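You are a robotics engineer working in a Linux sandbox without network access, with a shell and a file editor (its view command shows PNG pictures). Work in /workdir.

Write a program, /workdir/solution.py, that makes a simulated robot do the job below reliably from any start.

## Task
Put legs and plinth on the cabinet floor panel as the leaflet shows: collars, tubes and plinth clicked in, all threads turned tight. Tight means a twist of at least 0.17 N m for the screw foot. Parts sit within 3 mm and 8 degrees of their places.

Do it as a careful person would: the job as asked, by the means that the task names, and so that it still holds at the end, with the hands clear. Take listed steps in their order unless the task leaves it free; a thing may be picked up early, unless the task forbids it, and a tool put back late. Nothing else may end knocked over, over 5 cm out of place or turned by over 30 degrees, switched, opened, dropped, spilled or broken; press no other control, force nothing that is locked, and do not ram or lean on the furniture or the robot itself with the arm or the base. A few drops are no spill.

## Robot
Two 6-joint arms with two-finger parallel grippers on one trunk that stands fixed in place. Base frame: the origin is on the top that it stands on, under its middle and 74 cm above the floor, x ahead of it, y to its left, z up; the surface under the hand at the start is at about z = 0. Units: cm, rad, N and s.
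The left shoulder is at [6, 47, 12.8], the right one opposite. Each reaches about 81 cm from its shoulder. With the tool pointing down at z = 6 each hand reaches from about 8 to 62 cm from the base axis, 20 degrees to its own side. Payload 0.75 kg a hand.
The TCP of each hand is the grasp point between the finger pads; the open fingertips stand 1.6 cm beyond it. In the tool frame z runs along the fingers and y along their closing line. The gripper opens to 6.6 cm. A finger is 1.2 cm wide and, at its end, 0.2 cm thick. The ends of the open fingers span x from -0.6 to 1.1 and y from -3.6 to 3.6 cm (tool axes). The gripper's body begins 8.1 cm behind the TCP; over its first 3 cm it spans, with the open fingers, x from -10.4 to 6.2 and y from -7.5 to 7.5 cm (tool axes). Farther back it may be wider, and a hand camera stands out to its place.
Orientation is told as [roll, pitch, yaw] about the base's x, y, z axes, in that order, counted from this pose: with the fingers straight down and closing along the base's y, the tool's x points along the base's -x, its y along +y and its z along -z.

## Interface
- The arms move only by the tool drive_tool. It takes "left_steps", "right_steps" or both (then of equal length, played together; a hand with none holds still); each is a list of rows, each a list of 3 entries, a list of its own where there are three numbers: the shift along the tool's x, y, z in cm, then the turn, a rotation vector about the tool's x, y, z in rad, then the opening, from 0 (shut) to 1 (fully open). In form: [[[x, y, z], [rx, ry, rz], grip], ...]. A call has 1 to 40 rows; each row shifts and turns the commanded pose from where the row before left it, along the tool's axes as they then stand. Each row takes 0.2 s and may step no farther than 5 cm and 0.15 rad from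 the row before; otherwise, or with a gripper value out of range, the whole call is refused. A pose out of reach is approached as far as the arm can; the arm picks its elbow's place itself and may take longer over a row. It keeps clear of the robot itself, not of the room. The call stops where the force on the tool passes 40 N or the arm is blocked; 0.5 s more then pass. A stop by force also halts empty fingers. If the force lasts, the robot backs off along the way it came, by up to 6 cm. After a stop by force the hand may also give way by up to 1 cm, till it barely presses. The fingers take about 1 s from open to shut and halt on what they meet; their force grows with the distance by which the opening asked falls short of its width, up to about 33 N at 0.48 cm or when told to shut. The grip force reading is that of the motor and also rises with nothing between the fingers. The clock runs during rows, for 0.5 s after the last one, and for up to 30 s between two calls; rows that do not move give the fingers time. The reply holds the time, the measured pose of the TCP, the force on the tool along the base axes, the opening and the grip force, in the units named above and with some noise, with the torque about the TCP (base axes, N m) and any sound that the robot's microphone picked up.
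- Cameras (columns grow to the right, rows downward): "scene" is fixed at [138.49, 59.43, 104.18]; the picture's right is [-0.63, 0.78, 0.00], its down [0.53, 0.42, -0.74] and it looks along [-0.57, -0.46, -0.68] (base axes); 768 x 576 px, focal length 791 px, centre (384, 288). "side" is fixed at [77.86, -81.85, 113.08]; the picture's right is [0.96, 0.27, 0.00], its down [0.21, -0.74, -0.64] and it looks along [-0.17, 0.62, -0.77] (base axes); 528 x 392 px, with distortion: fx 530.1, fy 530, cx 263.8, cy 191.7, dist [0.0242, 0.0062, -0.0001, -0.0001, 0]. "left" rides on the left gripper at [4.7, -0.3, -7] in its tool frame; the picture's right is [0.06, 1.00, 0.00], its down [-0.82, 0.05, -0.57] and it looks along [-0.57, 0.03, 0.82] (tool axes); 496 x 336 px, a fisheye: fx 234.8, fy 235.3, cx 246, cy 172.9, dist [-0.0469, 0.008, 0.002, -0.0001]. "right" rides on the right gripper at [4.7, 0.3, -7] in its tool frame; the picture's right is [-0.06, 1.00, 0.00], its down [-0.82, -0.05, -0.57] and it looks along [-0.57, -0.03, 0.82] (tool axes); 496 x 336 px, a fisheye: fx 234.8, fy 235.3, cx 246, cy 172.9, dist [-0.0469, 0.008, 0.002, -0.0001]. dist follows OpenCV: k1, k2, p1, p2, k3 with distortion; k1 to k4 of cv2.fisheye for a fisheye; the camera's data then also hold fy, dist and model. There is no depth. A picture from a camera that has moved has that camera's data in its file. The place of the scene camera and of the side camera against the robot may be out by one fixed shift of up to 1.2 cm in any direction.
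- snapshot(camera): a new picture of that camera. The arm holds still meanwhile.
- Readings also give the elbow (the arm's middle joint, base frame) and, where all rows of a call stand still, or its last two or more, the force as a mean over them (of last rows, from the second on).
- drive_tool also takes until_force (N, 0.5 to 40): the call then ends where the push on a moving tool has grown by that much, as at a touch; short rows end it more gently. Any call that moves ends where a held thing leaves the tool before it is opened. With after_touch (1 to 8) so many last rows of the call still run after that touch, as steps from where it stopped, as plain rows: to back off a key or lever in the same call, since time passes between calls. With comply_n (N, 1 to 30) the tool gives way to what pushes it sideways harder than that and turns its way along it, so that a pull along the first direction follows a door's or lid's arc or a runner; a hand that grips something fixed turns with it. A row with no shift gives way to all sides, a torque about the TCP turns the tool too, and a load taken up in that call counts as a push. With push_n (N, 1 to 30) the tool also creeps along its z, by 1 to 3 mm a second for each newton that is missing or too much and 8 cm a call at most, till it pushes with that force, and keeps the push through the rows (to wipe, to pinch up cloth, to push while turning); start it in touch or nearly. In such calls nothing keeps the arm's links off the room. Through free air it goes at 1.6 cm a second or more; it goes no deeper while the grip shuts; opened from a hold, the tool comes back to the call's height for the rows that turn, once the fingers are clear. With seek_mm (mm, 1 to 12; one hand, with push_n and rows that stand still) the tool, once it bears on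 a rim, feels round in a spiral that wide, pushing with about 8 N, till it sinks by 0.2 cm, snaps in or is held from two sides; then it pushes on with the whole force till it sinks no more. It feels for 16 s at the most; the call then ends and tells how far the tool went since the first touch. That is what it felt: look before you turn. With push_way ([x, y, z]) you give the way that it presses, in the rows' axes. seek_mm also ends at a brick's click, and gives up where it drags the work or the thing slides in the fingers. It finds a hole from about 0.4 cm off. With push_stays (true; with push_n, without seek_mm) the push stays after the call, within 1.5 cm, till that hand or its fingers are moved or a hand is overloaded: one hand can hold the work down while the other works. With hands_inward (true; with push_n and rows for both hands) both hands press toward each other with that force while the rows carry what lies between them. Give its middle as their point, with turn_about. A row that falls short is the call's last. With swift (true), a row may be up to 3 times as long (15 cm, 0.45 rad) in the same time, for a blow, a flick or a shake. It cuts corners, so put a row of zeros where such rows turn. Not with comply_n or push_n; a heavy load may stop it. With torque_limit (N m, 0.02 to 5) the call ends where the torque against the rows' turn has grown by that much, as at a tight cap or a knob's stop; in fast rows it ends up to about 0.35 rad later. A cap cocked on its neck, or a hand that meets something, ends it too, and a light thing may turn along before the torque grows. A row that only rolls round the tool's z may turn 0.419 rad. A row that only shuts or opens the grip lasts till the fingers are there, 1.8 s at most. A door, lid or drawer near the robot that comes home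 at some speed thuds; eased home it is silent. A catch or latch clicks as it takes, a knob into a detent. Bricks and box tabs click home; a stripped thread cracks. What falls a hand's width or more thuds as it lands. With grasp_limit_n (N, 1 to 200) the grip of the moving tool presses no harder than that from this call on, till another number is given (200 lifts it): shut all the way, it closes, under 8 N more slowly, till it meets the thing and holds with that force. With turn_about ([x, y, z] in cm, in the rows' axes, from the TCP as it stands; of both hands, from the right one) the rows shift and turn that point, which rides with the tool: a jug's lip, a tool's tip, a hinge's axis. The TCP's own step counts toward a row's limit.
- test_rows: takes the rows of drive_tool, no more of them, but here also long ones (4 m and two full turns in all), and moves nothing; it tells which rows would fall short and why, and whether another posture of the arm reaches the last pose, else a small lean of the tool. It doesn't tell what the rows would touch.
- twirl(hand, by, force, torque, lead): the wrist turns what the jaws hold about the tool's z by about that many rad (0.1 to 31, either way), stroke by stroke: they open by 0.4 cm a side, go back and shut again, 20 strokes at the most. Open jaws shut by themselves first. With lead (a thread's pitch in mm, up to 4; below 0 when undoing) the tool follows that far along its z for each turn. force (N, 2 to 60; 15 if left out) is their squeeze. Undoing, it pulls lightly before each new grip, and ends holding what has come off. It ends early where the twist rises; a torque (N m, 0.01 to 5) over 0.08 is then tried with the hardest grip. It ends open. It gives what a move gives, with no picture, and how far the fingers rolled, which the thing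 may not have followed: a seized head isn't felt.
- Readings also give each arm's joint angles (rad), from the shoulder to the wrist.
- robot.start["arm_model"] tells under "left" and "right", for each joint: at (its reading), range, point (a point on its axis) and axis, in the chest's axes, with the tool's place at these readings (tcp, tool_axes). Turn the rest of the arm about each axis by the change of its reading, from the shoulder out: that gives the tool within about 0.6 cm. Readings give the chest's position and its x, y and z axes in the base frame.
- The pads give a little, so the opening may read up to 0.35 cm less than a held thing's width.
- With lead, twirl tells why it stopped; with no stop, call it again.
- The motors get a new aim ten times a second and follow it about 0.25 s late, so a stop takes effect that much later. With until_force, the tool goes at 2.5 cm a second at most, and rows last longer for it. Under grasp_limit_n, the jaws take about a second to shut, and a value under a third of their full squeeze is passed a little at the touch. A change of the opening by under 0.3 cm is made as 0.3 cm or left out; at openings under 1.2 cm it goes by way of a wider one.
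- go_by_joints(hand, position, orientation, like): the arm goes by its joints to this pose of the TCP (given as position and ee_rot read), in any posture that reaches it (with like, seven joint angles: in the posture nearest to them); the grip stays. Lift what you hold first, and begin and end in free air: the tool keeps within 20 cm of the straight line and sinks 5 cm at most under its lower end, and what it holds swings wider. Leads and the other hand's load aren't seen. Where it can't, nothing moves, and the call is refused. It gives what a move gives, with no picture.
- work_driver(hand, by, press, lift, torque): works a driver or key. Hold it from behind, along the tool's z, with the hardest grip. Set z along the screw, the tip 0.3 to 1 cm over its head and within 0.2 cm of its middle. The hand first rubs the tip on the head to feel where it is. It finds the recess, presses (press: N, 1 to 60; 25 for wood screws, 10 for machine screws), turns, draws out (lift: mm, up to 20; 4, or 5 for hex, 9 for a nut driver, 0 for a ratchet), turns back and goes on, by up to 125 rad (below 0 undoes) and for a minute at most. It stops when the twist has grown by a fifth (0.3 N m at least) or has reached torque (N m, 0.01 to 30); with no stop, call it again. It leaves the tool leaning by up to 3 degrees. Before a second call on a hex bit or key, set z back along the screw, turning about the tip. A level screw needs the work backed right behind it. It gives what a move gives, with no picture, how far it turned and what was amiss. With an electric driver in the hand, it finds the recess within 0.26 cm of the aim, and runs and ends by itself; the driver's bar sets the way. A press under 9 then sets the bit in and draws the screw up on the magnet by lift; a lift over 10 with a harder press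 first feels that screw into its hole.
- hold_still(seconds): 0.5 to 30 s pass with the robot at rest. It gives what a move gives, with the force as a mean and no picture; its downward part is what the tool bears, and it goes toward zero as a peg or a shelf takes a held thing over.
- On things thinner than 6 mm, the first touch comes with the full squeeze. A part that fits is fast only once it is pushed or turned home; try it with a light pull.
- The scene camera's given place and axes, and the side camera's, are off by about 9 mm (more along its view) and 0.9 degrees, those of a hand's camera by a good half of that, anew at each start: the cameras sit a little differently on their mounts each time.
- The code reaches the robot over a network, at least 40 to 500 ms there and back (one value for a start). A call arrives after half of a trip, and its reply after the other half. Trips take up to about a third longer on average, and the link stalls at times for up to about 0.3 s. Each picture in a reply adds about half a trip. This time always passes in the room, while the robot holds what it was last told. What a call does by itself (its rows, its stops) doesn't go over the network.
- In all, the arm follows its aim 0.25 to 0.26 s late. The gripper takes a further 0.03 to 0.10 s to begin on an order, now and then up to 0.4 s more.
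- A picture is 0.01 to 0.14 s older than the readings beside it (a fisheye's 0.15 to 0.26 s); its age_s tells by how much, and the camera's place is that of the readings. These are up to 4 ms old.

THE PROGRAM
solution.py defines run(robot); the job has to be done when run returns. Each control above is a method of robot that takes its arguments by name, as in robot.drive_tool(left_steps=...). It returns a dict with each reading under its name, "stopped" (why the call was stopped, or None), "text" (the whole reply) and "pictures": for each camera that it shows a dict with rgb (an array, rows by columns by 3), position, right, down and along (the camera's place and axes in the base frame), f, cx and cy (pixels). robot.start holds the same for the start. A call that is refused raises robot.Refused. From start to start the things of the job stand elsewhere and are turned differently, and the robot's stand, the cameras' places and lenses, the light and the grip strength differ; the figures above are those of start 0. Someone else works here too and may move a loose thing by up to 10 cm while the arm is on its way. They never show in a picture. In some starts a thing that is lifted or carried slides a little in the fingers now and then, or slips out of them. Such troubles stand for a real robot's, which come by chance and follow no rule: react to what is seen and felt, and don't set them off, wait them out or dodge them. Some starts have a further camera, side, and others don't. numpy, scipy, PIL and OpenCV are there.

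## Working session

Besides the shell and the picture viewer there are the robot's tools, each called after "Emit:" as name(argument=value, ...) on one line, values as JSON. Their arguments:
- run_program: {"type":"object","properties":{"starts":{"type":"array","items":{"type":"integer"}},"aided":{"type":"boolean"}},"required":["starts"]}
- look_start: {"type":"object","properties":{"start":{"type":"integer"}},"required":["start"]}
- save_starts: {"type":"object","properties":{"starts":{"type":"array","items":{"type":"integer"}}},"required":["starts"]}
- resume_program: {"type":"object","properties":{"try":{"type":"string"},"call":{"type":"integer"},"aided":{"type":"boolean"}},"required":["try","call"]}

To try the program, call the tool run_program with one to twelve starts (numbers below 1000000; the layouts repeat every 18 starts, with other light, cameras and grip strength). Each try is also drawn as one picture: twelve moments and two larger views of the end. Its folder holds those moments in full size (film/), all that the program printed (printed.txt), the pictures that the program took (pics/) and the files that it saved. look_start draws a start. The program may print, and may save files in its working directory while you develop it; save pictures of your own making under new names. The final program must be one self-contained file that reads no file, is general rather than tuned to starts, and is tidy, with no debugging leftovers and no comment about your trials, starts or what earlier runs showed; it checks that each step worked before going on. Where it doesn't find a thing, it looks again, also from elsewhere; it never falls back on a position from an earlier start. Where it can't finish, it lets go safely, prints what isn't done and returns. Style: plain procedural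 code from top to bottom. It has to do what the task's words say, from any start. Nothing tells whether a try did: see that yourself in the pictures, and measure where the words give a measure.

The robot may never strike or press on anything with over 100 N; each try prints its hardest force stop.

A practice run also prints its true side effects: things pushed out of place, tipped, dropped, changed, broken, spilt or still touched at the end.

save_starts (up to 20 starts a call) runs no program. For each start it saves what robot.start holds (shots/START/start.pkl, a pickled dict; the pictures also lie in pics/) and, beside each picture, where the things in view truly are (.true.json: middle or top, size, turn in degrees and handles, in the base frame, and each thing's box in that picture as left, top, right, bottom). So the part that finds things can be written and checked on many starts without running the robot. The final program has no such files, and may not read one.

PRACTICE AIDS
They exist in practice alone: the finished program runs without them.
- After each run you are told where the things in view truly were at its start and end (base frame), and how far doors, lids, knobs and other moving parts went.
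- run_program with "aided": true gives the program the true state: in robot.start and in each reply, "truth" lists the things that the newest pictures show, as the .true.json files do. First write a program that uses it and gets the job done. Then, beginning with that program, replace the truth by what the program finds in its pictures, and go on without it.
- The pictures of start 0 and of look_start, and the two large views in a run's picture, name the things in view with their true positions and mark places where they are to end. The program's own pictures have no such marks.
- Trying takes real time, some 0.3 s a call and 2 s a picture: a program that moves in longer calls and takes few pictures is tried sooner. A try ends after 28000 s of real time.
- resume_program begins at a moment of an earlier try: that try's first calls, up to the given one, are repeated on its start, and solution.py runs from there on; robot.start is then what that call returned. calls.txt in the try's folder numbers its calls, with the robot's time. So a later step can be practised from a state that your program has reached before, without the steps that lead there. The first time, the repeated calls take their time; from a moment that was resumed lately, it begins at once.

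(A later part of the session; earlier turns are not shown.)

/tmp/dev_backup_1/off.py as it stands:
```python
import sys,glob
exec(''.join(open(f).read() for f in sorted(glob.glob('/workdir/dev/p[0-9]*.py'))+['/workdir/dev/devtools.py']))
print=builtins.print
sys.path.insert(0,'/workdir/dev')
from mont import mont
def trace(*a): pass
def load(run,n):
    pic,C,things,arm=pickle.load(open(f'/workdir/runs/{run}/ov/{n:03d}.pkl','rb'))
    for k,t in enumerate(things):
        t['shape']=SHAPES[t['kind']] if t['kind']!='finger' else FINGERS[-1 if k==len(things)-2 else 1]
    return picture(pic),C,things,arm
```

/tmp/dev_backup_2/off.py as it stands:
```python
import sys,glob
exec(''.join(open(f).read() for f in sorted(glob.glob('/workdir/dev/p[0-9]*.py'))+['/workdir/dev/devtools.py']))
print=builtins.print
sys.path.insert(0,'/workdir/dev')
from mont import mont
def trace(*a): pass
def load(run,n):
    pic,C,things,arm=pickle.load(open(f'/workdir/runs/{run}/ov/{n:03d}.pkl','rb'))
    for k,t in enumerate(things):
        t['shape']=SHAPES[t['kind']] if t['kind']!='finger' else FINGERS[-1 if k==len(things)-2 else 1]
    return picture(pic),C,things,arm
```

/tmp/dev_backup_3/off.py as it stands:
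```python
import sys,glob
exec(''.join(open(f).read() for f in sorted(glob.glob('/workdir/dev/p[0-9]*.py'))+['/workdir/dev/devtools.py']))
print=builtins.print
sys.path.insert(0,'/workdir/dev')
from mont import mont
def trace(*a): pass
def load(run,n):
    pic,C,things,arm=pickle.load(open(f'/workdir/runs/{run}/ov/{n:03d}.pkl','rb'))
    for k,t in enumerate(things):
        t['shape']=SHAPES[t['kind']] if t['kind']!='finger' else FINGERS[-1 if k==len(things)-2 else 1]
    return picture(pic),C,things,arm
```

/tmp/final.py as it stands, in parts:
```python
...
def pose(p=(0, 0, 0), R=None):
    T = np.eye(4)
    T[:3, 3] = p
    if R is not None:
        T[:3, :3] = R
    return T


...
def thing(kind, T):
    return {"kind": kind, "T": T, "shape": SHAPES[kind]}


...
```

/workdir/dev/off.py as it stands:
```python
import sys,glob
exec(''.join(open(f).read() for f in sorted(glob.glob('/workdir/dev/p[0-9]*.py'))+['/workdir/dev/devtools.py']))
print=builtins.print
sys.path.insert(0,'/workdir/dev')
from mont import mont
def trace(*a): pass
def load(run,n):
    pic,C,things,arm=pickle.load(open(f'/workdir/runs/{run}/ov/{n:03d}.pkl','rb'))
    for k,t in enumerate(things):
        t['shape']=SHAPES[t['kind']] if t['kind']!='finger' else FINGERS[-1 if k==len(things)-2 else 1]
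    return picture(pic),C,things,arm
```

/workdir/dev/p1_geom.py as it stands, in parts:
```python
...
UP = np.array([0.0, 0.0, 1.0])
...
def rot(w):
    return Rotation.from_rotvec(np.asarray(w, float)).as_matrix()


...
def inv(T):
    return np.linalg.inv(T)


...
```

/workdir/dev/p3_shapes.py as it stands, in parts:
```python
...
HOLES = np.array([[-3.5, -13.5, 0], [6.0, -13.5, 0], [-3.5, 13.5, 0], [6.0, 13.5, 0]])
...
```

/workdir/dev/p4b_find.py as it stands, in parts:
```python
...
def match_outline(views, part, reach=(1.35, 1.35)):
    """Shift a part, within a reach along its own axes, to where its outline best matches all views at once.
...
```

```bash
cd /workdir/runs; awk '/FAULT done/{f=1} f' 034_start19/log.txt | grep -E "^  lug|CARRY|TRUTH|clip off|took|Setback" | sed -E 's/(TRUTH.{100}).*/\1/' | cut -c1-150 | sed -n '8,36p'; echo; grep -E "CARRY.*plinth" 034_start*/log.txt | cut -c1-120; echo; grep -E "Setback|TRUTH" 033_start19/log.txt | head -2 | cut -c1-200;  grep -E -B3 "Setback" 034_start19/log.txt | head -8 | cut -c1-200
```

```text
   TRUTH clip [54.9, -7.7, 5.9] y66; clip [56.0, 19.9, 5.9] y-13; plinth [42.9, 5.5, 5.5] y90
CARRY t=777.4 left clip [54.79 17.87  5.2 ] -> [54.79 17.87  5.2 ] {'cost': 0.74, 'tilt': 0.7, 'from': 0.39, 'to': 0.39}
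  took clip 4.33 [153.99  47.15] [ 1.01 -0.    1.73]
  lug 0 0 0.67 0.67 askew 24.0
  lug 2 0 0.6 0.6 askew 56.6
   TRUTH clip [54.9, -7.7, 5.9] y66; clip [55.3, 19.8, 5.9] y33; plinth [42.9, 5.5, 5.5] y90
CARRY t=824.1 left clip [54.81 17.86  5.18] -> [54.81 17.86  5.18] {'cost': 0.41, 'tilt': 0.7, 'from': 0.13, 'to': 0.13}
  took clip 4.33 [149.54  85.54] [ 0.75 -0.    1.52]
  lug 0 0 0.68 0.68 askew 23.9
  lug 2 0 0.49 0.49 askew 10.9
   TRUTH clip [54.9, -7.7, 5.9] y66; clip [54.9, 19.2, 5.9] y79; plinth [42.9, 5.5, 5.5] y90
CARRY t=872.4 right clip [54.65 -9.14  5.14] -> [54.65 -9.14  5.14] {'cost': 0.53, 'tilt': 0.7, 'from': 0.39, 'to': 0.39}
  took clip 4.31 [121.24  53.41] [0.74 0.   1.46]
  clip off -1.5022713378748591
  clip off -0.2415467719457007
  lug 0 0 0.65 0.65 askew 0.1
  lug 2 315 0.61 0.0 askew 55.6
   TRUTH clip [54.7, -8.0, 5.9] y90; clip [55.3, 19.8, 5.9] y34; plinth [42.9, 5.5, 5.5] y90
CARRY t=923.5 left clip [54.81 17.91  5.22] -> [54.81 17.91  5.22] {'cost': 0.41, 'tilt': 0.7, 'from': 0.13, 'to': 0.13}
  took clip 4.33 [154.28  59.64] [ 0.84 -0.    1.56]
  lug 0 0 0.63 0.63 askew 0.3
  lug 2 0 0.46 0.46 askew 9.9
   TRUTH clip [54.7, -8.0, 5.9] y90; clip [54.9, 19.2, 5.9] y80; plinth [42.9, 5.5, 5.5] y90
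CARRY t=971.5 left clip [54.82 17.92  5.2 ] -> [54.82 17.92  5.2 ] {'cost': 0.36, 'tilt': 0.7, 'from': 6.15, 'to': 6.15}
  took clip 4.36 [157.53  58.93] [ 0.96 -0.    1.62]
  clip off 0.4415140043832673
  lug 0 0 0.57 0.57 askew 0.1
  lug 2 0 0.43 0.43 askew -0.1
   TRUTH clip [54.7, -8.0, 5.9] y90; clip [54.9, 18.9, 5.9] y90; plinth [42.9, 5.5, 5.5] y90

034_start1/log.txt:CARRY t=906.7 left plinth [44.03  5.1   3.6 ] -> [52.17  5.16  5.41] {'cost': 1.15, 'tilt': 0.5, 'fro
034_start1/log.txt:CARRY t=1078.3 left plinth [44.06  5.18  3.6 ] -> [52.21  5.18  5.42] {'cost': 1.14, 'tilt': 0.5, 'fr
034_start10/log.txt:CARRY t=925.8 left plinth [43.91  4.43  3.6 ] -> [52.1   4.58  5.41] {'cost': 0.94, 'tilt': 0.5, 'fr
034_start10/log.txt:CARRY t=998.2 left plinth [43.92  4.47  3.6 ] -> [52.09  4.57  5.41] {'cost': 0.95, 'tilt': 0.5, 'fr
034_start11/log.txt:CARRY t=1123.7 left plinth [44.24  5.27  3.6 ] -> [52.47  5.26  5.42] {'cost': 1.01, 'tilt': 0.5, 'f
034_start11/log.txt:CARRY t=1211.4 left plinth [44.21  5.39  3.6 ] -> [52.47  5.26  5.42] {'cost': 0.99, 'tilt': 0.5, 'f
034_start15/log.txt:CARRY t=771.1 left plinth [44.28  5.36  3.6 ] -> [52.6   5.35  5.42] {'cost': 1.21, 'tilt': 0.5, 'fr
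034_start16/log.txt:CARRY t=1270.7 left plinth [46.44  2.65  3.6 ] -> [54.69  4.27  5.4 ] {'cost': 0.88, 'tilt': 0.5, 'f
034_start19/log.txt:CARRY t=1018.0 left plinth [43.16  3.63  3.6 ] -> [51.33  4.45  5.41] {'cost': 1.45, 'tilt': 0.5, 'f
034_start21/log.txt:CARRY t=997.9 left plinth [42.25  6.8   3.6 ] -> [50.32  6.54  5.42] {'cost': 0.87, 'tilt': 0.5, 'fr
034_start21/log.txt:CARRY t=1142.4 left plinth [42.31  6.68  3.61] -> [50.39  6.27  5.42] {'cost': 0.93, 'tilt': 0.5, 'f
034_start22/log.txt:CARRY t=712.4 left plinth [45.4   5.98  3.6 ] -> [53.78  5.91  5.41] {'cost': 1.02, 'tilt': 0.5, 'fr

Setback: a clip is not where it was seen.
   TRUTH clip [59.2, 35.3, 1.7] y91; clip [63.5, 40.7, 1.7] y90; collar [55.7, 19.0, 3.4] y159; tube [55.6, -8.0, 7.2] y115; foot [52.5, 31.7, 3.0] y90; collar [58.9, -29.5, 2.6] y90; tube [55.7, 19.0
  press [-0.11 -0.03 -0.03] [-10.52   6.33  15.42]
  drive t 1350.0 [48.98  4.5  11.29] F [-11.7, 7.8, -4.2] w 1.17 stopped in row 3 (left hand): the force on the tool passed its limit at 40 N (the readings []
  pressed 0 [-0.11 -0.04 -0.05] [13.27, -10.84, 31.8]
Setback: a plinth does not go into its seat.
--
  refit #211 t=1362.3 seen [99. 62.] change [-0.01  0.12  0.14] [ 0.3 -0.  -0.2] gain 1.22
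    trim [ 0.06 -0.2  -0.  ] [-0.7 -1.2 -0.1]
  landed plinth [ 0.21 -0.04  2.23 -0.02 -0.01  0.  ]
```

```bash
cd /workdir/dev; cat > t34.py <<'E'
from off import *
import re
run,h,t0,t1=sys.argv[1],int(sys.argv[2]),float(sys.argv[3]),float(sys.argv[4])
out=[]
for l in open(f'/workdir/runs/{run}/log.txt'):
    m=re.match(r'  look #(\d+) t=(\S+)',l)
    if not m or not t0<=float(m[2])<=t1: continue
    pic,C,things,arm=load(run,int(m[1]))
    bare=[(pic,C,[dict(t,shape=t['shape'][:1]) if t['kind']=='clip' and t.get('hole')==h else t for t in things])]
    ys=np.arange(-90,91,5)
    sc=np.array([match_outline(bare,thing('lug',things[0]['T']@pose(HOLES[h]+2.4*UP,rot(UP*np.radians(y)))),(0.15,0.15)) for y in ys])
    out.append(f"#{m[1]}{'s' if arm is None else arm['hand'][0]} t{m[2]}:{ys[sc.argmax()]}({sc.max():.2f})")
print(' '.join(out))
E
python3 t34.py 034_start19 2 850 925; python3 t34.py 034_start19 0 990 1420; awk '{t=$2+0} t>865 && t<925' ../runs/034_start19/calls.txt | tr '\n' ';' | cut -c1-1500
```

```text
#142s t853.1:-10(0.22) #143r t862.6:0(0.44) #145l t872.4:-10(0.38) #148r t884.7:-90(0.00) #149r t888.1:-90(0.00) #150r t890.5:-90(0.00) #151r t895.4:35(0.27) #153r t899.7:40(0.29) #155r t902.7:35(0.32) #157s t907.0:-55(0.51) #158r t913.7:-50(0.29) #160l t923.5:-55(0.44)
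#177l t991.6:-90(0.00) #179l t994.6:-90(0.00) #181s t998.8:-5(0.24) #182r t1008.1:0(0.59) #184l t1018.0:0(0.24) #187l t1025.9:-5(0.28) #188l t1028.4:-25(0.26) #189l t1030.9:-90(0.00) #190l t1038.5:-80(0.16) #192s t1038.5:-90(0.25) #194l t1074.1:-90(0.16) #195l t1103.8:-90(0.18) #196l t1135.1:-90(0.24) #197l t1167.4:-55(0.15) #198l t1191.0:-90(0.13) #200s t1191.0:-90(0.21) #202l t1220.7:-65(0.14) #203l t1249.9:-90(0.15) #204l t1280.2:-90(0.16) #205l t1303.3:-90(0.16) #206l t1333.1:-90(0.21) #208l t1362.3:-20(0.31) #210s t1362.3:-15(0.24) #212s t1378.1:-45(0.29) #213l t1385.5:-50(0.43) #214l t1389.6:-90(0.00) #215r t1396.7:-50(0.64) #216r t1400.9:80(0.25) #217s t1403.8:-45(0.29) #218s t1403.8:-45(0.29) #219r t1416.0:-45(0.59)
468 867.3 s drive_tool;469 868.2 s go_by_joints;470 872.4 s drive_tool;471 872.6 s snapshot;472 875.9 s snapshot;473 880.2 s drive_tool;474 881.1 s go_by_joints;475 884.7 s drive_tool;476 884.9 s snapshot;477 888.1 s drive_tool;478 888.4 s snapshot;479 890.5 s drive_tool;480 890.8 s snapshot;481 893.0 s drive_tool;482 895.4 s drive_tool;483 895.6 s snapshot;484 897.4 s drive_tool;485 898.6 s drive_tool;486 899.7 s drive_tool;487 899.9 s snapshot;488 901.5 s drive_tool;489 902.7 s drive_tool;490 902.9 s snapshot;491 907.0 s drive_tool;492 907.2 s snapshot;493 909.2 s go_by_joints;494 913.7 s drive_tool;495 913.9 s snapshot;496 918.4 s drive_tool;497 919.3 s go_by_joints;498 923.5 s drive_tool;499 923.8 s snapshot;
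```

```bash
cd /workdir/dev; cat > t35.py <<'E'
from off import *
import re
for run in sorted(os.listdir('/workdir/runs'))[int(sys.argv[1])::2]:
    if not run.startswith('034'): continue
    L=open(f'/workdir/runs/{run}/log.txt').read().split('again? plinth')[0]
    ns=[int(n) for n in re.findall(r'  look #(\d+)',L)][-3:]
    V=[load(run,n) for n in ns]
    B=V[-1][2][1]['T']
    print(run[9:],'panel',*[(inv(B)@v[2][0]['T'])[:2,3] for v in V],'plinth',*[(inv(B)@v[2][2]['T'])[:2,3] for v in V])
    views=[(pic,C,[t for t in things if t['kind']!='plinth']) for pic,C,things,_ in V]
    for name,vs in (('all',views),('s',views[:1]),('h1',views[1:2]),('h2',views[2:])):
        q=dict(V[-1][2][2]); out=[]
        for _ in range(3):
            b=match_outline(vs,dict(q),(0.45,0.45)); a=match_outline(vs,q,(0.45,10.5))
            out.append(f"{a:.2f}-{b:.2f} y={(inv(B)@q['T'])[1,3]:.2f}")
        if run[9:] in('16','19'): print('   ',name,*out,sep=' | ')
E
python3 t35.py 0 > /tmp/a.txt & python3 t35.py 1 > /tmp/b.txt; wait; cat /tmp/a.txt /tmp/b.txt
```

```text
1 panel [-0.1  -0.01] [-0.1  -0.09] [-0.1   0.04] plinth [-15.14   0.03] [-15.15   0.05] [-15.14   0.03]
11 panel [ 0.01 -0.09] [-0.   -0.18] [ 0.01 -0.05] plinth [-15.09   0.05] [-15.1    0.05] [-15.1    0.03]
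16 panel [ 0.22 -0.06] [ 0.19 -0.09] [ 0.2  -0.08] plinth [-15.1   -3.92] [-15.1   -3.92] [-15.09  -3.92]
    | all | 0.58-0.52 y=-1.52 | 0.68-0.59 y=-0.02 | 0.72-0.72 y=-0.02
    | s | 0.50-0.37 y=-0.92 | 0.52-0.48 y=0.28 | 0.52-0.52 y=0.28
    | h1 | 0.64-0.43 y=-0.02 | 0.74-0.74 y=-0.02 | 0.74-0.74 y=-0.02
    | h2 | 0.53-0.51 y=-0.62 | 0.68-0.68 y=-0.62 | 0.69-0.69 y=-0.62
21 panel [-0.13 -0.2 ] [-0.14 -0.06] [-0.16 -0.22] plinth [-15.09   0.02] [-15.1   -0.01] [-15.1   -0.01]
10 panel [-0.05 -0.03] [-0.07 -0.14] [-0.04  0.05] plinth [-15.11   0.01] [-15.12   0.02] [-15.11   0.02]
15 panel [ 0.05 -0.08] [0.07 0.04] [ 0.08 -0.09] plinth [-15.11  -0.03] [-15.09  -0.05] [-15.09  -0.02]
19 panel [ 0.05 -0.  ] [ 0.07 -0.03] [0.06 0.06] plinth [-15.13  -3.9 ] [-15.13  -3.9 ] [-15.12  -3.9 ]
    | all | 0.60-0.54 y=-0.75 | 0.71-0.68 y=0.15 | 0.73-0.73 y=-0.00
    | s | 0.60-0.45 y=-0.60 | 0.61-0.61 y=-0.60 | 0.61-0.61 y=-0.60
    | h1 | 0.68-0.45 y=0.15 | 0.76-0.76 y=-0.00 | 0.75-0.75 y=-0.00
    | h2 | 0.51-0.51 y=-3.90 | 0.52-0.52 y=-3.90 | 0.52-0.52 y=-3.90
22 panel [ 0.11 -0.01] [0.11 0.03] [ 0.13 -0.06] plinth [-15.1    0.03] [-15.08   0.02] [-15.09   0.03]
```

```bash
cd /workdir; ls dev; wc -l dev/p*.py; cat dev/p8u_clips.py; cat dev/p4b_find.py
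```

```text
an1.py
an10.py
an11.py
an12.py
an2.py
an3.py
an4.py
an5.py
an6.py
an7.py
an8.py
an9.py
ba.py
build.sh
cp.sh
devtools.py
dv.py
e1.py
e10.py
e11.py
e12.py
e13.py
e14.py
e15.py
e16.py
e17.py
e18.py
e2.py
e3.py
e4.py
e5.py
e6.py
e7.py
e8.py
e9.py
explore2.py
final.py
fing.py
head.txt
holes0.py
mont.py
off.py
old_screw.txt
p1_geom.py
p2_kin.py
p3_shapes.py
p4_fit.py
p4b_find.py
p5_arm.py
p6_move.py
p7_plan.py
p8_steps.py
p8t_screw.py
p8u_clips.py
p9_job.py
parts.py
plot.py
scr.py
scr2.py
seq.py
sub.py
summ.py
t1.py
t10.py
t11.py
t12.py
t13.py
t14.py
t15.py
t16.py
t17.py
t18.py
t19.py
t2.py
t20.py
t21.py
t22.py
t23.py
t24.py
t25.py
t26.py
t27.py
t28.py
t29.py
t3.py
t30.py
t31.py
t32.py
t33.py
t34.py
t35.py
t4.py
t5.py
t6.py
t7.py
t8.py
t9.py
  123 dev/p1_geom.py
   47 dev/p2_kin.py
  197 dev/p3_shapes.py
  188 dev/p4_fit.py
  184 dev/p4b_find.py
  186 dev/p5_arm.py
  229 dev/p6_move.py
  179 dev/p7_plan.py
  262 dev/p8_steps.py
  133 dev/p8t_screw.py
   59 dev/p8u_clips.py
  152 dev/p9_job.py
   37 dev/parts.py
   23 dev/plot.py
 1999 total


# ---------------------------------------------------------------- keeping the clips straight for the plinth

def look_at_lug(job, clip):
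    """The view of a seated clip's lug from beyond the nearer end of the panel."""
    side = np.sign(HOLES[clip["hole"], 1])
    p = put(job["panel"]["T"], HOLES[clip["hole"]] + [SOCKET[0], 5 * side, 14])
    arm = min(job["arms"].values(), key=lambda arm: np.linalg.norm(p - arm["model"]["points"][1]))
    make_way(job, arm)
    arm["grip"] = 1.0
    travel(job, arm, above(arm, pose(p, approach(yaw_of(job["panel"]["T"]) - side * np.pi / 2, 0.3)), 0), 3)
    unsettle_panel(job)
    return look(job, arm)


def inspect_clips(job):
    """Look from both ends of the panel which way the clips point. Returns the views, and the clip that is most askew."""
    clips, views = [t for t in job["things"] if t["kind"] == "clip"], [look_from_afar(job, "scene")]
    for clip in clips:
        views.append(look_at_lug(job, clip))
        refit(views[-1], clip, ON_TUBE, (6, 4, 3, 2, 2))
    for clip in clips:
        bare = [(pic, C, [dict(t, shape=t["shape"][:1]) if t is clip else t for t in things]) for pic, C, things in views]
        lugs = [thing("lug", clip["T"] @ pose(R=rot(UP * yaw))) for yaw in np.radians(np.arange(0, 360, 5))]
        scores = np.array([match_outline(bare, lug, (0, 0)) for lug in lugs])
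        if scores.max() > max(scores[0] + 0.1, 0.27):
            clip["T"] = lugs[scores.argmax()]["T"]
        trace("lug", None, clip["hole"], 5 * scores.argmax(), round(scores.max(), 2), round(scores[0], 2), "askew", round(np.degrees(askew(job, clip)), 1))
    return views, max(clips, key=lambda clip: abs(askew(job, clip)))


def turn_clip(job, clip, turn):
    """Grip a seated clip under its foot, and turn it by as much of an angle as one grip allows."""
    here, carries = both_hands(job, clip, clip["T"]), []
    for most in (0.4, 0.8):
        goal = clip["T"] @ pose(R=rot(UP * np.clip(turn, -most, most)))
        carries.append(cheapest_carry(job, clip, here, goal, both_hands(job, clip, goal)))
    carry = carries[int(carries[1]["cost"] < carries[0]["cost"] + DETOUR)]
    if not np.isfinite(carry["cost"]):
        raise Setback("no hand can turn a clip")
    arm = carry["arm"]
    trace("carry", arm, carry)
    take_hold(job, carry, 11)
    follow(job, arm, line_to(arm, pose(clip["T"][:3, 3], carry["goal"][:3, :3]) @ inv(arm["in_hand"])), 1)
    unsettle_panel(job)
    if abs(askew(job, clip)) < 0.15:
        straighten_clip(job, arm)
    leave_in_seat(job, arm, clip["hole"], carry["goal"][2, 3])


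def true_up_clips(job):
    """See that both clips still point at the plinth's edge, and turn back any that does not. Returns the last views."""
    for _ in range(10):
        views, clip = inspect_clips(job)
        if abs(askew(job, clip)) < 0.07:
            return views
        turn_clip(job, clip, askew(job, clip))
    raise Setback("a clip does not get straight")

# ---------------------------------------------------------------- finding the kit and its loose parts

KIT = {"collar": 4, "tube": 4, "clip": 2, "foot": 4}


def guess_panel(pic, C):
    """The poses at which the picture, seen from above, is most like a white panel on a darker ground."""
    xs, ys, span = np.arange(-5, 115, 0.5), np.arange(-75, 75, 0.5), np.arange(-30, 30.1, 0.5)
    uv = project(pic, put(inv(C), np.stack(np.broadcast_arrays(xs[:, None], ys, PANEL_TOP), -1)))
    image = np.log(sample(pic["image"].mean(2), uv) + 20)
    image += np.random.default_rng(0).normal(0, 0.05, image.shape).astype(np.float32)
    yaws, scores, poses = np.radians(np.arange(0, 360, 4)), [], []
    for yaw in yaws:
        x, y, _ = np.moveaxis(np.stack(np.broadcast_arrays(span[:, None], span, 0), -1) @ rot(UP * yaw), -1, 0)
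        white, ground = (np.abs(x) < 10.5) & (np.abs(y) < 19), (x > -16) & (x < 11.5) & (np.abs(y) < 24)
        scores.append(cv2.matchTemplate(image, np.float32(white), cv2.TM_CCOEFF_NORMED, mask=np.float32(ground)))
    scores = np.nan_to_num(scores)
    for _ in range(6):
        k, i, j = np.unravel_index(scores.argmax(), scores.shape)
        scores[:, max(i - 24, 0):i + 24, max(j - 24, 0):j + 24] = -1
        poses += [pose([xs[i] + 30, ys[j] + 30, PANEL_TOP], rot(UP * (yaws[k] + flip))) for flip in (0, np.pi)]
    return poses


def find_kit(pic):
    """The panel, the board under it and the plinth in the board's stand as one picture shows them, or None."""
    spread, fits = covariance(1.2, 0.02), []
    for T in guess_panel(pic, camera_pose(pic)):
        kit = [{"kind": "board", "T": T, "shape": SHAPES["panel"] + SHAPES["board"]}]
        judge_light(pic, camera_pose(pic), kit)
        C, _, seen = fit(pic, camera_pose(pic), kit, spread, {0: level(2, 0.1)}, reaches=(16, 12, 8, 5, 3, 2, 2))
        fits.append((seen[0, 1], C, kit[0]["T"]))
    _, C, T = max(fits, key=lambda f: f[0])
    things = [thing("panel", T), thing("board", T), thing("plinth", T @ pose(IN_STAND))]
    judge_light(pic, C, things)
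    seen = fit(pic, C, things, spread, {0: level(1, 0.03), 2: level(0.5, 0.005)})[2]
    trace("kit", None, T[:3, 3], np.degrees(yaw_of(T)), [round(f[0]) for f in fits], seen.round().tolist(), pic["gain"])
    return things if share(seen[0]) > 0.55 and seen[:, 1].sum() > 60 else None


def footing(job, P):
    """Points brought down on what they stand on: the panel, the mat or the table."""
    P = P * [1, 1, 0] + (job["board"]["T"][2, 3] - PANEL_TOP) * UP
    for t, solid in ((job["board"], SHAPES["board"][1]), (job["panel"], SHAPES["panel"][0])):
        p = put(inv(t["T"]), P)[..., :2]
        P[((p > solid["low"][:2]) & (p < solid["high"][:2])).all(-1), 2] = t["T"][2, 3] + solid["high"][2]
    return P


def ground(job, step):
    """A grid of points on and round the board."""
    x, y = np.meshgrid(np.arange(-29, 18, step), np.arange(-56, 56, step))
    return footing(job, put(job["board"]["T"], np.dstack([x, y, 0 * x])))


def sight(view):
    """A view with an image of its brightness, and of how far off the known things lie behind each pixel."""
    pic, C, things = view
    h, w = pic["rgb"].shape[:2]
    depth, colour, _ = render(pic, C, things, pixel_grid(pic, 4))
    depth = np.where(cv2.dilate(np.uint8(colour == FINGER), np.ones((5, 5))), 0, depth)
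    bright = (cv2.GaussianBlur(pic["image"], (0, 0), 0.7) / pic["gain"]).mean(2)
    return pic, C, np.float32(np.dstack([bright, cv2.resize(np.float32(depth), (w, h), interpolation=cv2.INTER_NEAREST)]))


def brightness(seen_from, P):
    """How bright a table of points shows, and which of them are in plain view."""
    pic, C, image = seen_from
    p = put(inv(C), P)
    uv = project(pic, p)
    got = sample(image, uv)
    return got[..., 0], in_picture(pic, uv) & (np.linalg.norm(p, axis=-1) < got[..., 1])


def blackness(sights, P):
    """For rows of points: the sum of how black each is in the view that shows it least so, and how many are seen at all."""
    least, seen = np.ones(P.shape[:-1]), np.zeros(P.shape[:-1], bool)
    for bright, sees in (brightness(s, P) for s in sights):
        least, seen = np.where(sees, np.minimum(least, np.clip((82 - bright) / 24, 0, 1)), least), seen | sees
    return (least * seen).sum(1), seen.sum(1)


def black_bodies(job, sights, kind):
    """Places, and how well the views show a part's body there as black and the air close round it as not."""
    around = np.random.default_rng(0).uniform([-4, -4, 0.2], [4, 4, 9.5], (30000, 3))
    d = distance([thing(kind, np.eye(4))], around)
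    body, air = around[(d > -0.45) & (d < -0.12)][:100], around[(d > 0.4) & (d < 1.1)][:120]
    P = ground(job, 0.6).reshape(-1, 3)
    black, seen = blackness(sights, P[:, None] + body[:12])
    P = P[np.argsort(np.maximum(0.3 * seen, 2) - black)[:3000]]
    (a, m), (b, n) = (blackness(sights, P[:, None] + points) for points in (body, air))
    return P, a / np.maximum(m, 50) - b / np.maximum(n, 1)


def rings(job, sights):
    """Places, and how well the views show edges along the two rims of a clip that lies there."""
    step, rim = 0.125, SHAPES["clip"][0]
    P, span = ground(job, step), np.arange(-20, 21) * step
    z = span + 1j * span[:, None]
    band = np.exp(-(np.minimum(abs(abs(z) - rim["r"]), abs(abs(z) - rim["bore"])) / 0.12) ** 2)
    kernel = band / band.sum() * np.exp(2j * np.angle(z))
    total, count = 0, 1
    for bright, sees in (brightness(s, P + rim["z"][1] * UP) for s in sights):
        dy, dx = np.gradient(np.log(bright + 20))
        field = np.exp(2j * np.arctan2(dy, dx)) * np.minimum(np.hypot(dx, dy) / 0.04, 1) * sees
        total = total + cv2.filter2D(field.real, -1, kernel.real) + cv2.filter2D(field.imag, -1, kernel.imag)
        count = count + cv2.filter2D(sees * 1.0, -1, abs(kernel))
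    return P[::2, ::2].reshape(-1, 3), (total / count)[::2, ::2].ravel()


def candidates(job, sights, kind):
    """The likeliest poses of standing parts of a kind."""
    P, score = rings(job, sights) if kind == "clip" else black_bodies(job, sights, kind)
    best = []
    for p in P[np.argsort(-score)][:np.sum(score > 0.15)]:
        if len(best) < 20 and apart(p, best + known_parts(job), 2.5):
            best.append(thing(kind, pose(p)))
    return best


def known_parts(job):
    return [t for t in job["things"] if t["kind"] in KIT]


def apart(p, things, least):
    return all(np.hypot(*(p - t["T"][:3, 3])[:2]) > least for t in things)


def match_outline(views, part, reach=(1.35, 1.35)):
    """Shift a part, within a reach along its own axes, to where its outline best matches all views at once.

    Returns how much of it shows there."""
    xs, ys = (np.arange(-r, r + 0.01, 0.15) for r in reach)
    shifts = np.array([(x, y, 0) for x in xs for y in ys]) @ part["T"][:3, :3].T
    total, count = np.zeros(len(shifts)), 20
    for pic, C, things in views:
        edges = visible_edges(pic, C, things + [part], [len(things)])
        if len(edges["uv"]):
            uv = project(pic, put(inv(C), put(part["T"], edges["local"]) + shifts[:, None]))
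            contrast = np.clip(0.6 * np.diff(np.log(pic["colours"][edges["sides"]].mean(2) + 20))[:, 0], -0.35, 0.35)
            a, b = (sample(pic["image"], uv + side * edges["normal"]).mean(2) + 20 for side in (-1.5, 1.5))
            total += np.clip(np.log(b / a) / np.copysign(np.maximum(abs(contrast), 0.1), contrast), -0.5, 1) @ edges["weight"]
            count += edges["weight"].sum()
    part["T"] = shifted(part["T"], shifts[total.argmax()])
    return total.max() / count


def find_again(views, group, reach, least_gain):
    """Shift a group of things to where the views show the first of them, if it matches clearly better there."""
    views, far = [(pic, C, [t for t in things if not any(t is g for g in group)]) for pic, C, things in views], dict(group[0])
    gain = match_outline(views, far, reach) - match_outline(views, dict(group[0]), (0.45, 0.45))
    shift = (far["T"] - group[0]["T"])[:3, 3]
    trace("again?", None, group[0]["kind"], round(gain, 3), shift)
    if gain > least_gain:
        for t in group:
            t["T"] = shifted(t["T"], shift)


def find_panel_again(job):
    """Follow the panel, with all that sits in it, if the scene camera shows that it has been moved."""
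    pic = snapshot(job, "scene")
    judge_light(pic, job["scene"], job["things"])
    find_again([(pic, job["scene"], job["things"])], [job["panel"]] + [t for t in job["things"] if "hole" in t], (10.5, 10.5), 0.1)


def missing(job, kind):
    return KIT[kind] - sum(t["kind"] == kind for t in job["things"])


def find_parts(job, views):
    """Add the loose parts that the views show to the job's things, as many as are missing of each kind."""
    sights = [sight(view) for view in views]
    parts = [part for kind in KIT if missing(job, kind) for part in candidates(job, sights, kind)]
    for score, part in sorted(((match_outline(views, part), part) for part in parts), key=lambda pair: -pair[0]):
        kind = part["kind"]
        if score > 0.3 and missing(job, kind) and apart(part["T"][:3, 3], known_parts(job), 3.2):
            turned = [thing(kind, pose(part["T"][:3, 3], rot(UP * yaw))) for yaw in np.radians(np.arange(0, 360, 15 if kind == "clip" else 360))]
            scores = [match_outline(views, t) for t in turned]
            trace("found", None, kind, turned[np.argmax(scores)]["T"][:3, 3], 15 * np.argmax(scores), round(max(scores), 2))
            if max(scores) > (0.42 if kind == "clip" else 0.52):
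                part = dict(turned[np.argmax(scores)], spread=level(0.3, 0.15 if kind == "clip" else 1e-3))
                for things in [job["things"]] + [view[2] for view in views]:
                    things.append(part)
```

```bash
cd /workdir; cat dev/p9_job.py; cat dev/e18.py; cat dev/build.sh; cat dev/off.py; cat dev/t32.py; cat dev/t35.py
```

```text
# ---------------------------------------------------------------- the job

# The leaflet's steps; within a step the holes come in the order that leaves the hands most room.
STEPS = ([("collar", hole) for hole in (3, 2, 1, 0)] + [("tube", hole) for hole in (3, 1, 2, 0)] + [("clip", hole) for hole in (0, 2)]
         + [("foot", hole) for hole in (1, 0, 3, 2)] + [("plinth", 0)])
# Rounds of places over a hand's own half of the board, and tilts, to look from.
LOOKOUTS = [[((-6, 12, 17), 0.45), ((-16, 32, 20), 0.05)], [((-7, 32, 19), 0.4), ((-17, 14, 20), 0.1)], [((-12, 21, 18), 0.5), ((-19, 43, 19), 0.1)]]


def fixed_cameras(job):
    return [camera for camera in job["robot"].start["pictures"] if camera not in HANDS]


def measure_mounts(job):
    """Find where each hand's camera sits; where the fingers do not stand out from the room, try against another background."""
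    for hand, arm in job["arms"].items():
        fits = [fit_mount(picture(job["robot"].start["pictures"][hand]), arm["told_mount"], arm["width"])]
        if fits[0][1] < 0.7:
            park(job, arm)
            fits.append(fit_mount(snapshot(job, hand), arm["told_mount"], arm["width"]))
        arm["mount"] = max(fits, key=lambda f: f[1])[0]
        trace("mount", arm, [round(f[1], 2) for f in fits])


def locate_kit(job):
    """Find the board with the panel and the plinth: by a fixed camera, or else by any camera once the arms are out of the way."""
    for n, camera in enumerate(fixed_cameras(job) * 2 + list(HANDS)):
        if n == len(fixed_cameras(job)):
            for arm in job["arms"].values():
                park(job, arm)
        things = find_kit(snapshot(job, camera))
        if things:
            job["things"], (job["panel"], job["board"], job["plinth"]) = things, things
            job["panel"]["spread"], job["plinth"]["spread"], job["panel_at_first"] = level(0.2, 0.01), level(0.2, 0.005), things[0]["T"]
            job["kept_clear"] = [{"kind": "leaflet", "T": job["board"]["T"], "shape": LEAFLET_ROOM}]
            job["scene"] = look_from_afar(job, "scene")[1]
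            return
    raise Setback("the panel is not to be seen")


def look_over(job, arm, lookouts):
    """The views of a hand's camera from some places over its half of the board."""
    board, views = job["board"]["T"], []
    side = np.sign(put(inv(board), arm["model"]["points"][1])[1])
    make_way(job, arm)
    arm["grip"] = 1.0
    for place, tilt in lookouts:
        p = put(board, np.array(place) * [1, side, 1])
        travel(job, arm, above(arm, pose(p, approach(bearing(arm, p), tilt)), 0), 3)
        try:
            views.append(look(job, arm))
        except Setback as trouble:
            print(f"Looking from elsewhere, as {trouble}.")
    park(job, arm)
    return views


def survey(job):
    """Find all loose parts afresh, from more and more places for as long as one is missing."""
    job["things"] = [t for t in job["things"] if t["kind"] not in KIT or "hole" in t]
    job["panel"]["spread"] = level(1.0, 0.04)
    views = []
    for lookouts in LOOKOUTS:
        look_from_afar(job, "scene")
        views += [view for arm in job["arms"].values() for view in look_over(job, arm, lookouts)]
        views += [look_from_afar(job, camera) for camera in fixed_cameras(job)[:1 if lookouts is LOOKOUTS[0] else None]]
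        find_parts(job, views)
        if not any(missing(job, kind) for kind in KIT):
            return


def put_down(job, arm):
    lift_clear(job, arm)
    find_panel_again(job)
    set_down(job, plan_putting_down(job, arm["carry"]))


def withdraw(job, arm):
    """Open the fingers if they are shut on something, and take the hand up and away."""
    if arm["held"] is not None:
        arm["held"].update(held=False, T=arm["carry"]["source"])
        arm["held"] = None
    if arm["grip"] == 0 and arm["width"] > 0.6:
        set_grip(job, arm, arm["width"] + 1.8)
    rise(job, arm, 17 - tool_pose(arm)[2, 3])
    park(job, arm)


def get_clear(job):
    """Put down what a hand still holds, and park both hands."""
    for arm in job["arms"].values():
        if arm["held"] is not None and "hole" not in arm["held"] and arm["width"] > 0.6:
            succeeds(put_down, job, arm)
        if not arm["parked"]:
            succeeds(withdraw, job, arm)


def name_of(kind, hole):
    return kind if kind == "plinth" else f"{kind} {hole + 1}"


def fit_leg_part(job, kind, hole):
    if part_in(job, kind, hole) is None:
        fit_part(job, kind, hole)
    elif kind == "foot":
        measure_foot(job, part_in(job, kind, hole))
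    if kind == "foot":
        return f"is down and tight, at a twist of {screw_down(job, part_in(job, kind, hole)):.2f} N m or more"
    return "is on its tube" if kind == "clip" else "has clicked in"


def fit_plinth(job):
    if "hole" not in job["plinth"]:
        find_again(true_up_clips(job), [job["plinth"]], (0.45, 10.5), 0.04)
        fit_part(job, "plinth", 0)
    if abs(askew(job, inspect_clips(job)[1])) > 0.14:
        raise Setback("a clip has turned away from the plinth")
    return "has clicked in"


def do_step(job, kind, hole):
    if job["setbacks"]:
        find_panel_again(job)
    if job["setbacks"] or not known_parts(job):
        survey(job)
    trace("step", None, job, f"{kind}{hole}")
    outcome = fit_plinth(job) if kind == "plinth" else fit_leg_part(job, kind, hole)
    print(f"The {name_of(kind, hole)} {outcome}.")


def assemble(job, to_do):
    """Work off the steps. After a setback, get clear, look at everything again and have another go."""
    locate_kit(job)
    measure_mounts(job)
    while to_do and job["setbacks"] < 5:
        if succeeds(do_step, job, *to_do[0]):
            del to_do[0]
            job["setbacks"] = 0
        else:
            get_clear(job)
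            job["setbacks"] += 1


def run(robot):
    job = {"robot": robot, "snaps": 0, "setbacks": 0, "things": [], "kept_clear": [],
           "arms": {hand: new_arm(robot.start, hand) for hand in HANDS}}
    to_do = list(STEPS)
    succeeds(assemble, job, to_do)
    get_clear(job)
    print("Not done: " + ", ".join(name_of(*step) for step in to_do) + "." if to_do else "Legs and plinth are fitted.")
_clear = get_clear
def get_clear(job):
    truth_moved(job); _clear(job)
def truth_moved(job, only=""):
    r = job["robot"].snapshot(camera="scene")
    LOG["n"] += 1; cv2.imwrite(f"ov/{LOG['n']:03d}_setback.jpg", r["pictures"]["scene"]["rgb"][..., ::-1])
    print("   TRUTH", "; ".join(f"{t['name'].split()[-1]} {t['centre']} y{t['yaw']:.0f}" + (f" TILT {t['tilt']}" if t["tilt"] else "") for t in r.get("truth", []) if only in t["name"]))
STEPS = [(k, h) for k in ("collar", "tube", "clip", "foot") for h in (0, 2)] + [("plinth", 0)]
def screw_down(job, foot): return 0
FAULT = {"n": 0}
_run, _plinth, _measure, _hold, _lift = run, fit_plinth, inspect_clips, take_hold, lift_clear
def inspect_clips(job):
    r = _measure(job); truth_moved(job, "plinth"); return r
def fit_plinth(job):
    if not FAULT["n"]:
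        FAULT["n"] = 1
        for hole, angle in zip((0, 2), FAULT["turns"]):
            clip = part_in(job, "clip", hole); T = clip["T"]
            look_at_lug(job, clip)
            for _ in range(6):
                left = wrap(np.radians(angle) + askew(job, clip))
                if abs(left) < 0.08: break
                print("FAULT turning", hole, np.degrees(left))
                s = straighten_clip; globals()["straighten_clip"] = lambda *a: None
                ok = succeeds(turn_clip, job, clip, left)
                globals()["straighten_clip"] = s
                if not ok: get_clear(job); break
            clip["T"] = pose(clip["T"][:3, 3], T[:3, :3])
        get_clear(job); print("FAULT done")
        if FAULT["mode"] % 3 == 1: FAULT["drop"] = 0.8
        if FAULT["mode"] % 3 == 2: job["plinth"]["T"] = job["plinth"]["T"] @ pose([0, -4, 0])
    return _plinth(job)
def lift_clear(job, arm):
    if FAULT.get("drop") and arm["held"] is job["plinth"]:
        h = FAULT.pop("drop"); print("FAULT drop plinth")
        rise(job, arm, h); set_grip(job, arm, opening("plinth")); rise(job, arm, 7); set_grip(job, arm, 0)
    else:
        _lift(job, arm)
def run(robot):
    FAULT["mode"] = int(round(robot.start["left_position"][0] * 100)) % 8
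    FAULT["turns"] = [(45, -10), (-60, 100), (170, 7), (-110, 25), (-8, 45), (-25, -150), (80, -45), (20, -85)][FAULT["mode"]]
    print("MODE", FAULT["mode"], FAULT["turns"]); _run(robot)
#!/bin/bash
# usage: build.sh experiment.py  -> solution.py with the development helpers
cd /workdir; cat dev/p[0-9]*.py dev/devtools.py $1 > solution.py; python3 -c "import ast;ast.parse(open('solution.py').read())"
import sys,glob
exec(''.join(open(f).read() for f in sorted(glob.glob('/workdir/dev/p[0-9]*.py'))+['/workdir/dev/devtools.py']))
print=builtins.print
sys.path.insert(0,'/workdir/dev')
from mont import mont
def trace(*a): pass
def load(run,n):
    pic,C,things,arm=pickle.load(open(f'/workdir/runs/{run}/ov/{n:03d}.pkl','rb'))
    for k,t in enumerate(things):
        t['shape']=SHAPES[t['kind']] if t['kind']!='finger' else FINGERS[-1 if k==len(things)-2 else 1]
    return picture(pic),C,things,arm
from off import *
import re
for run in sorted(os.listdir('/workdir/runs'))[int(sys.argv[1])::2]:
    if not run.startswith('033'): continue
    L=open(f'/workdir/runs/{run}/log.txt').read().split('\n')
    recs=[]; looks=[]; seated=False
    for i,l in enumerate(L):
        m=re.match(r'  look #(\d+)',l)
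        if m: looks.append(int(m[1]))
        if 'has clicked' not in l and l.startswith('  pressed 1') and recs: seated=True
        if l.startswith('  lug'):
            T=next(x for x in L[i:] if 'TRUTH' in x)
            tr={(0 if float(y)<5 else 2):(float(a)-90+180)%360-180 for y,a in re.findall(r'clip \[\S+ (\S+), 5.9\] y(-?\d+)',T)}
            recs.append((int(l.split()[1]),looks[-2],looks[-1],tr,seated))
    done=set()
    for h,s,o,tr,seated in recs:
        far=[r for r in recs if r[0]!=h and abs(r[3][h]-tr[h])<3 and r[4]==seated]
        if not far or (h,round(tr[h]/6),seated) in done: continue
        done.add((h,round(tr[h]/6),seated))
        f=min(far,key=lambda r:abs(r[2]-o))[2]
        tot=[]
        for ns in ((s,o),(o,f),(s,o,f)):
            sc=[]
            V=[load(run,n) for n in ns]
            panel=V[-1][2][0]['T']
            # lug at the panel pose of each view: move each camera into the last panel frame
            bare=[]
            for pic,C,things,_ in V:
                M=panel@inv(things[0]['T'])
                bare.append((pic,M@C,[dict(t,T=M@t['T'],shape=t['shape'][:1] if t['kind']=='clip' and t.get('hole')==h else t['shape']) for t in things]))
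            ys=np.arange(-180,180,5)
            sc=np.array([match_outline(bare,thing('lug',panel@pose(HOLES[h]+2.4*UP,rot(UP*np.radians(y)))),(0,0)) for y in ys])
            away=np.abs((ys-tr[h]+180)%360-180)>20
            tot.append(f"best {ys[sc.argmax()]:4d} {sc.max():.2f} at0 {sc[36]:5.2f} false {sc[away].max():.2f}")
        print(run[9:],h,'P' if seated else ' ',f"{tr[h]:5.0f}",' | '.join(tot))
from off import *
import re
for run in sorted(os.listdir('/workdir/runs'))[int(sys.argv[1])::2]:
    if not run.startswith('034'): continue
    L=open(f'/workdir/runs/{run}/log.txt').read().split('again? plinth')[0]
    ns=[int(n) for n in re.findall(r'  look #(\d+)',L)][-3:]
    V=[load(run,n) for n in ns]
    B=V[-1][2][1]['T']
    print(run[9:],'panel',*[(inv(B)@v[2][0]['T'])[:2,3] for v in V],'plinth',*[(inv(B)@v[2][2]['T'])[:2,3] for v in V])
    views=[(pic,C,[t for t in things if t['kind']!='plinth']) for pic,C,things,_ in V]
    for name,vs in (('all',views),('s',views[:1]),('h1',views[1:2]),('h2',views[2:])):
        q=dict(V[-1][2][2]); out=[]
        for _ in range(3):
            b=match_outline(vs,dict(q),(0.45,0.45)); a=match_outline(vs,q,(0.45,10.5))
            out.append(f"{a:.2f}-{b:.2f} y={(inv(B)@q['T'])[1,3]:.2f}")
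        if run[9:] in('16','19'): print('   ',name,*out,sep=' | ')
```

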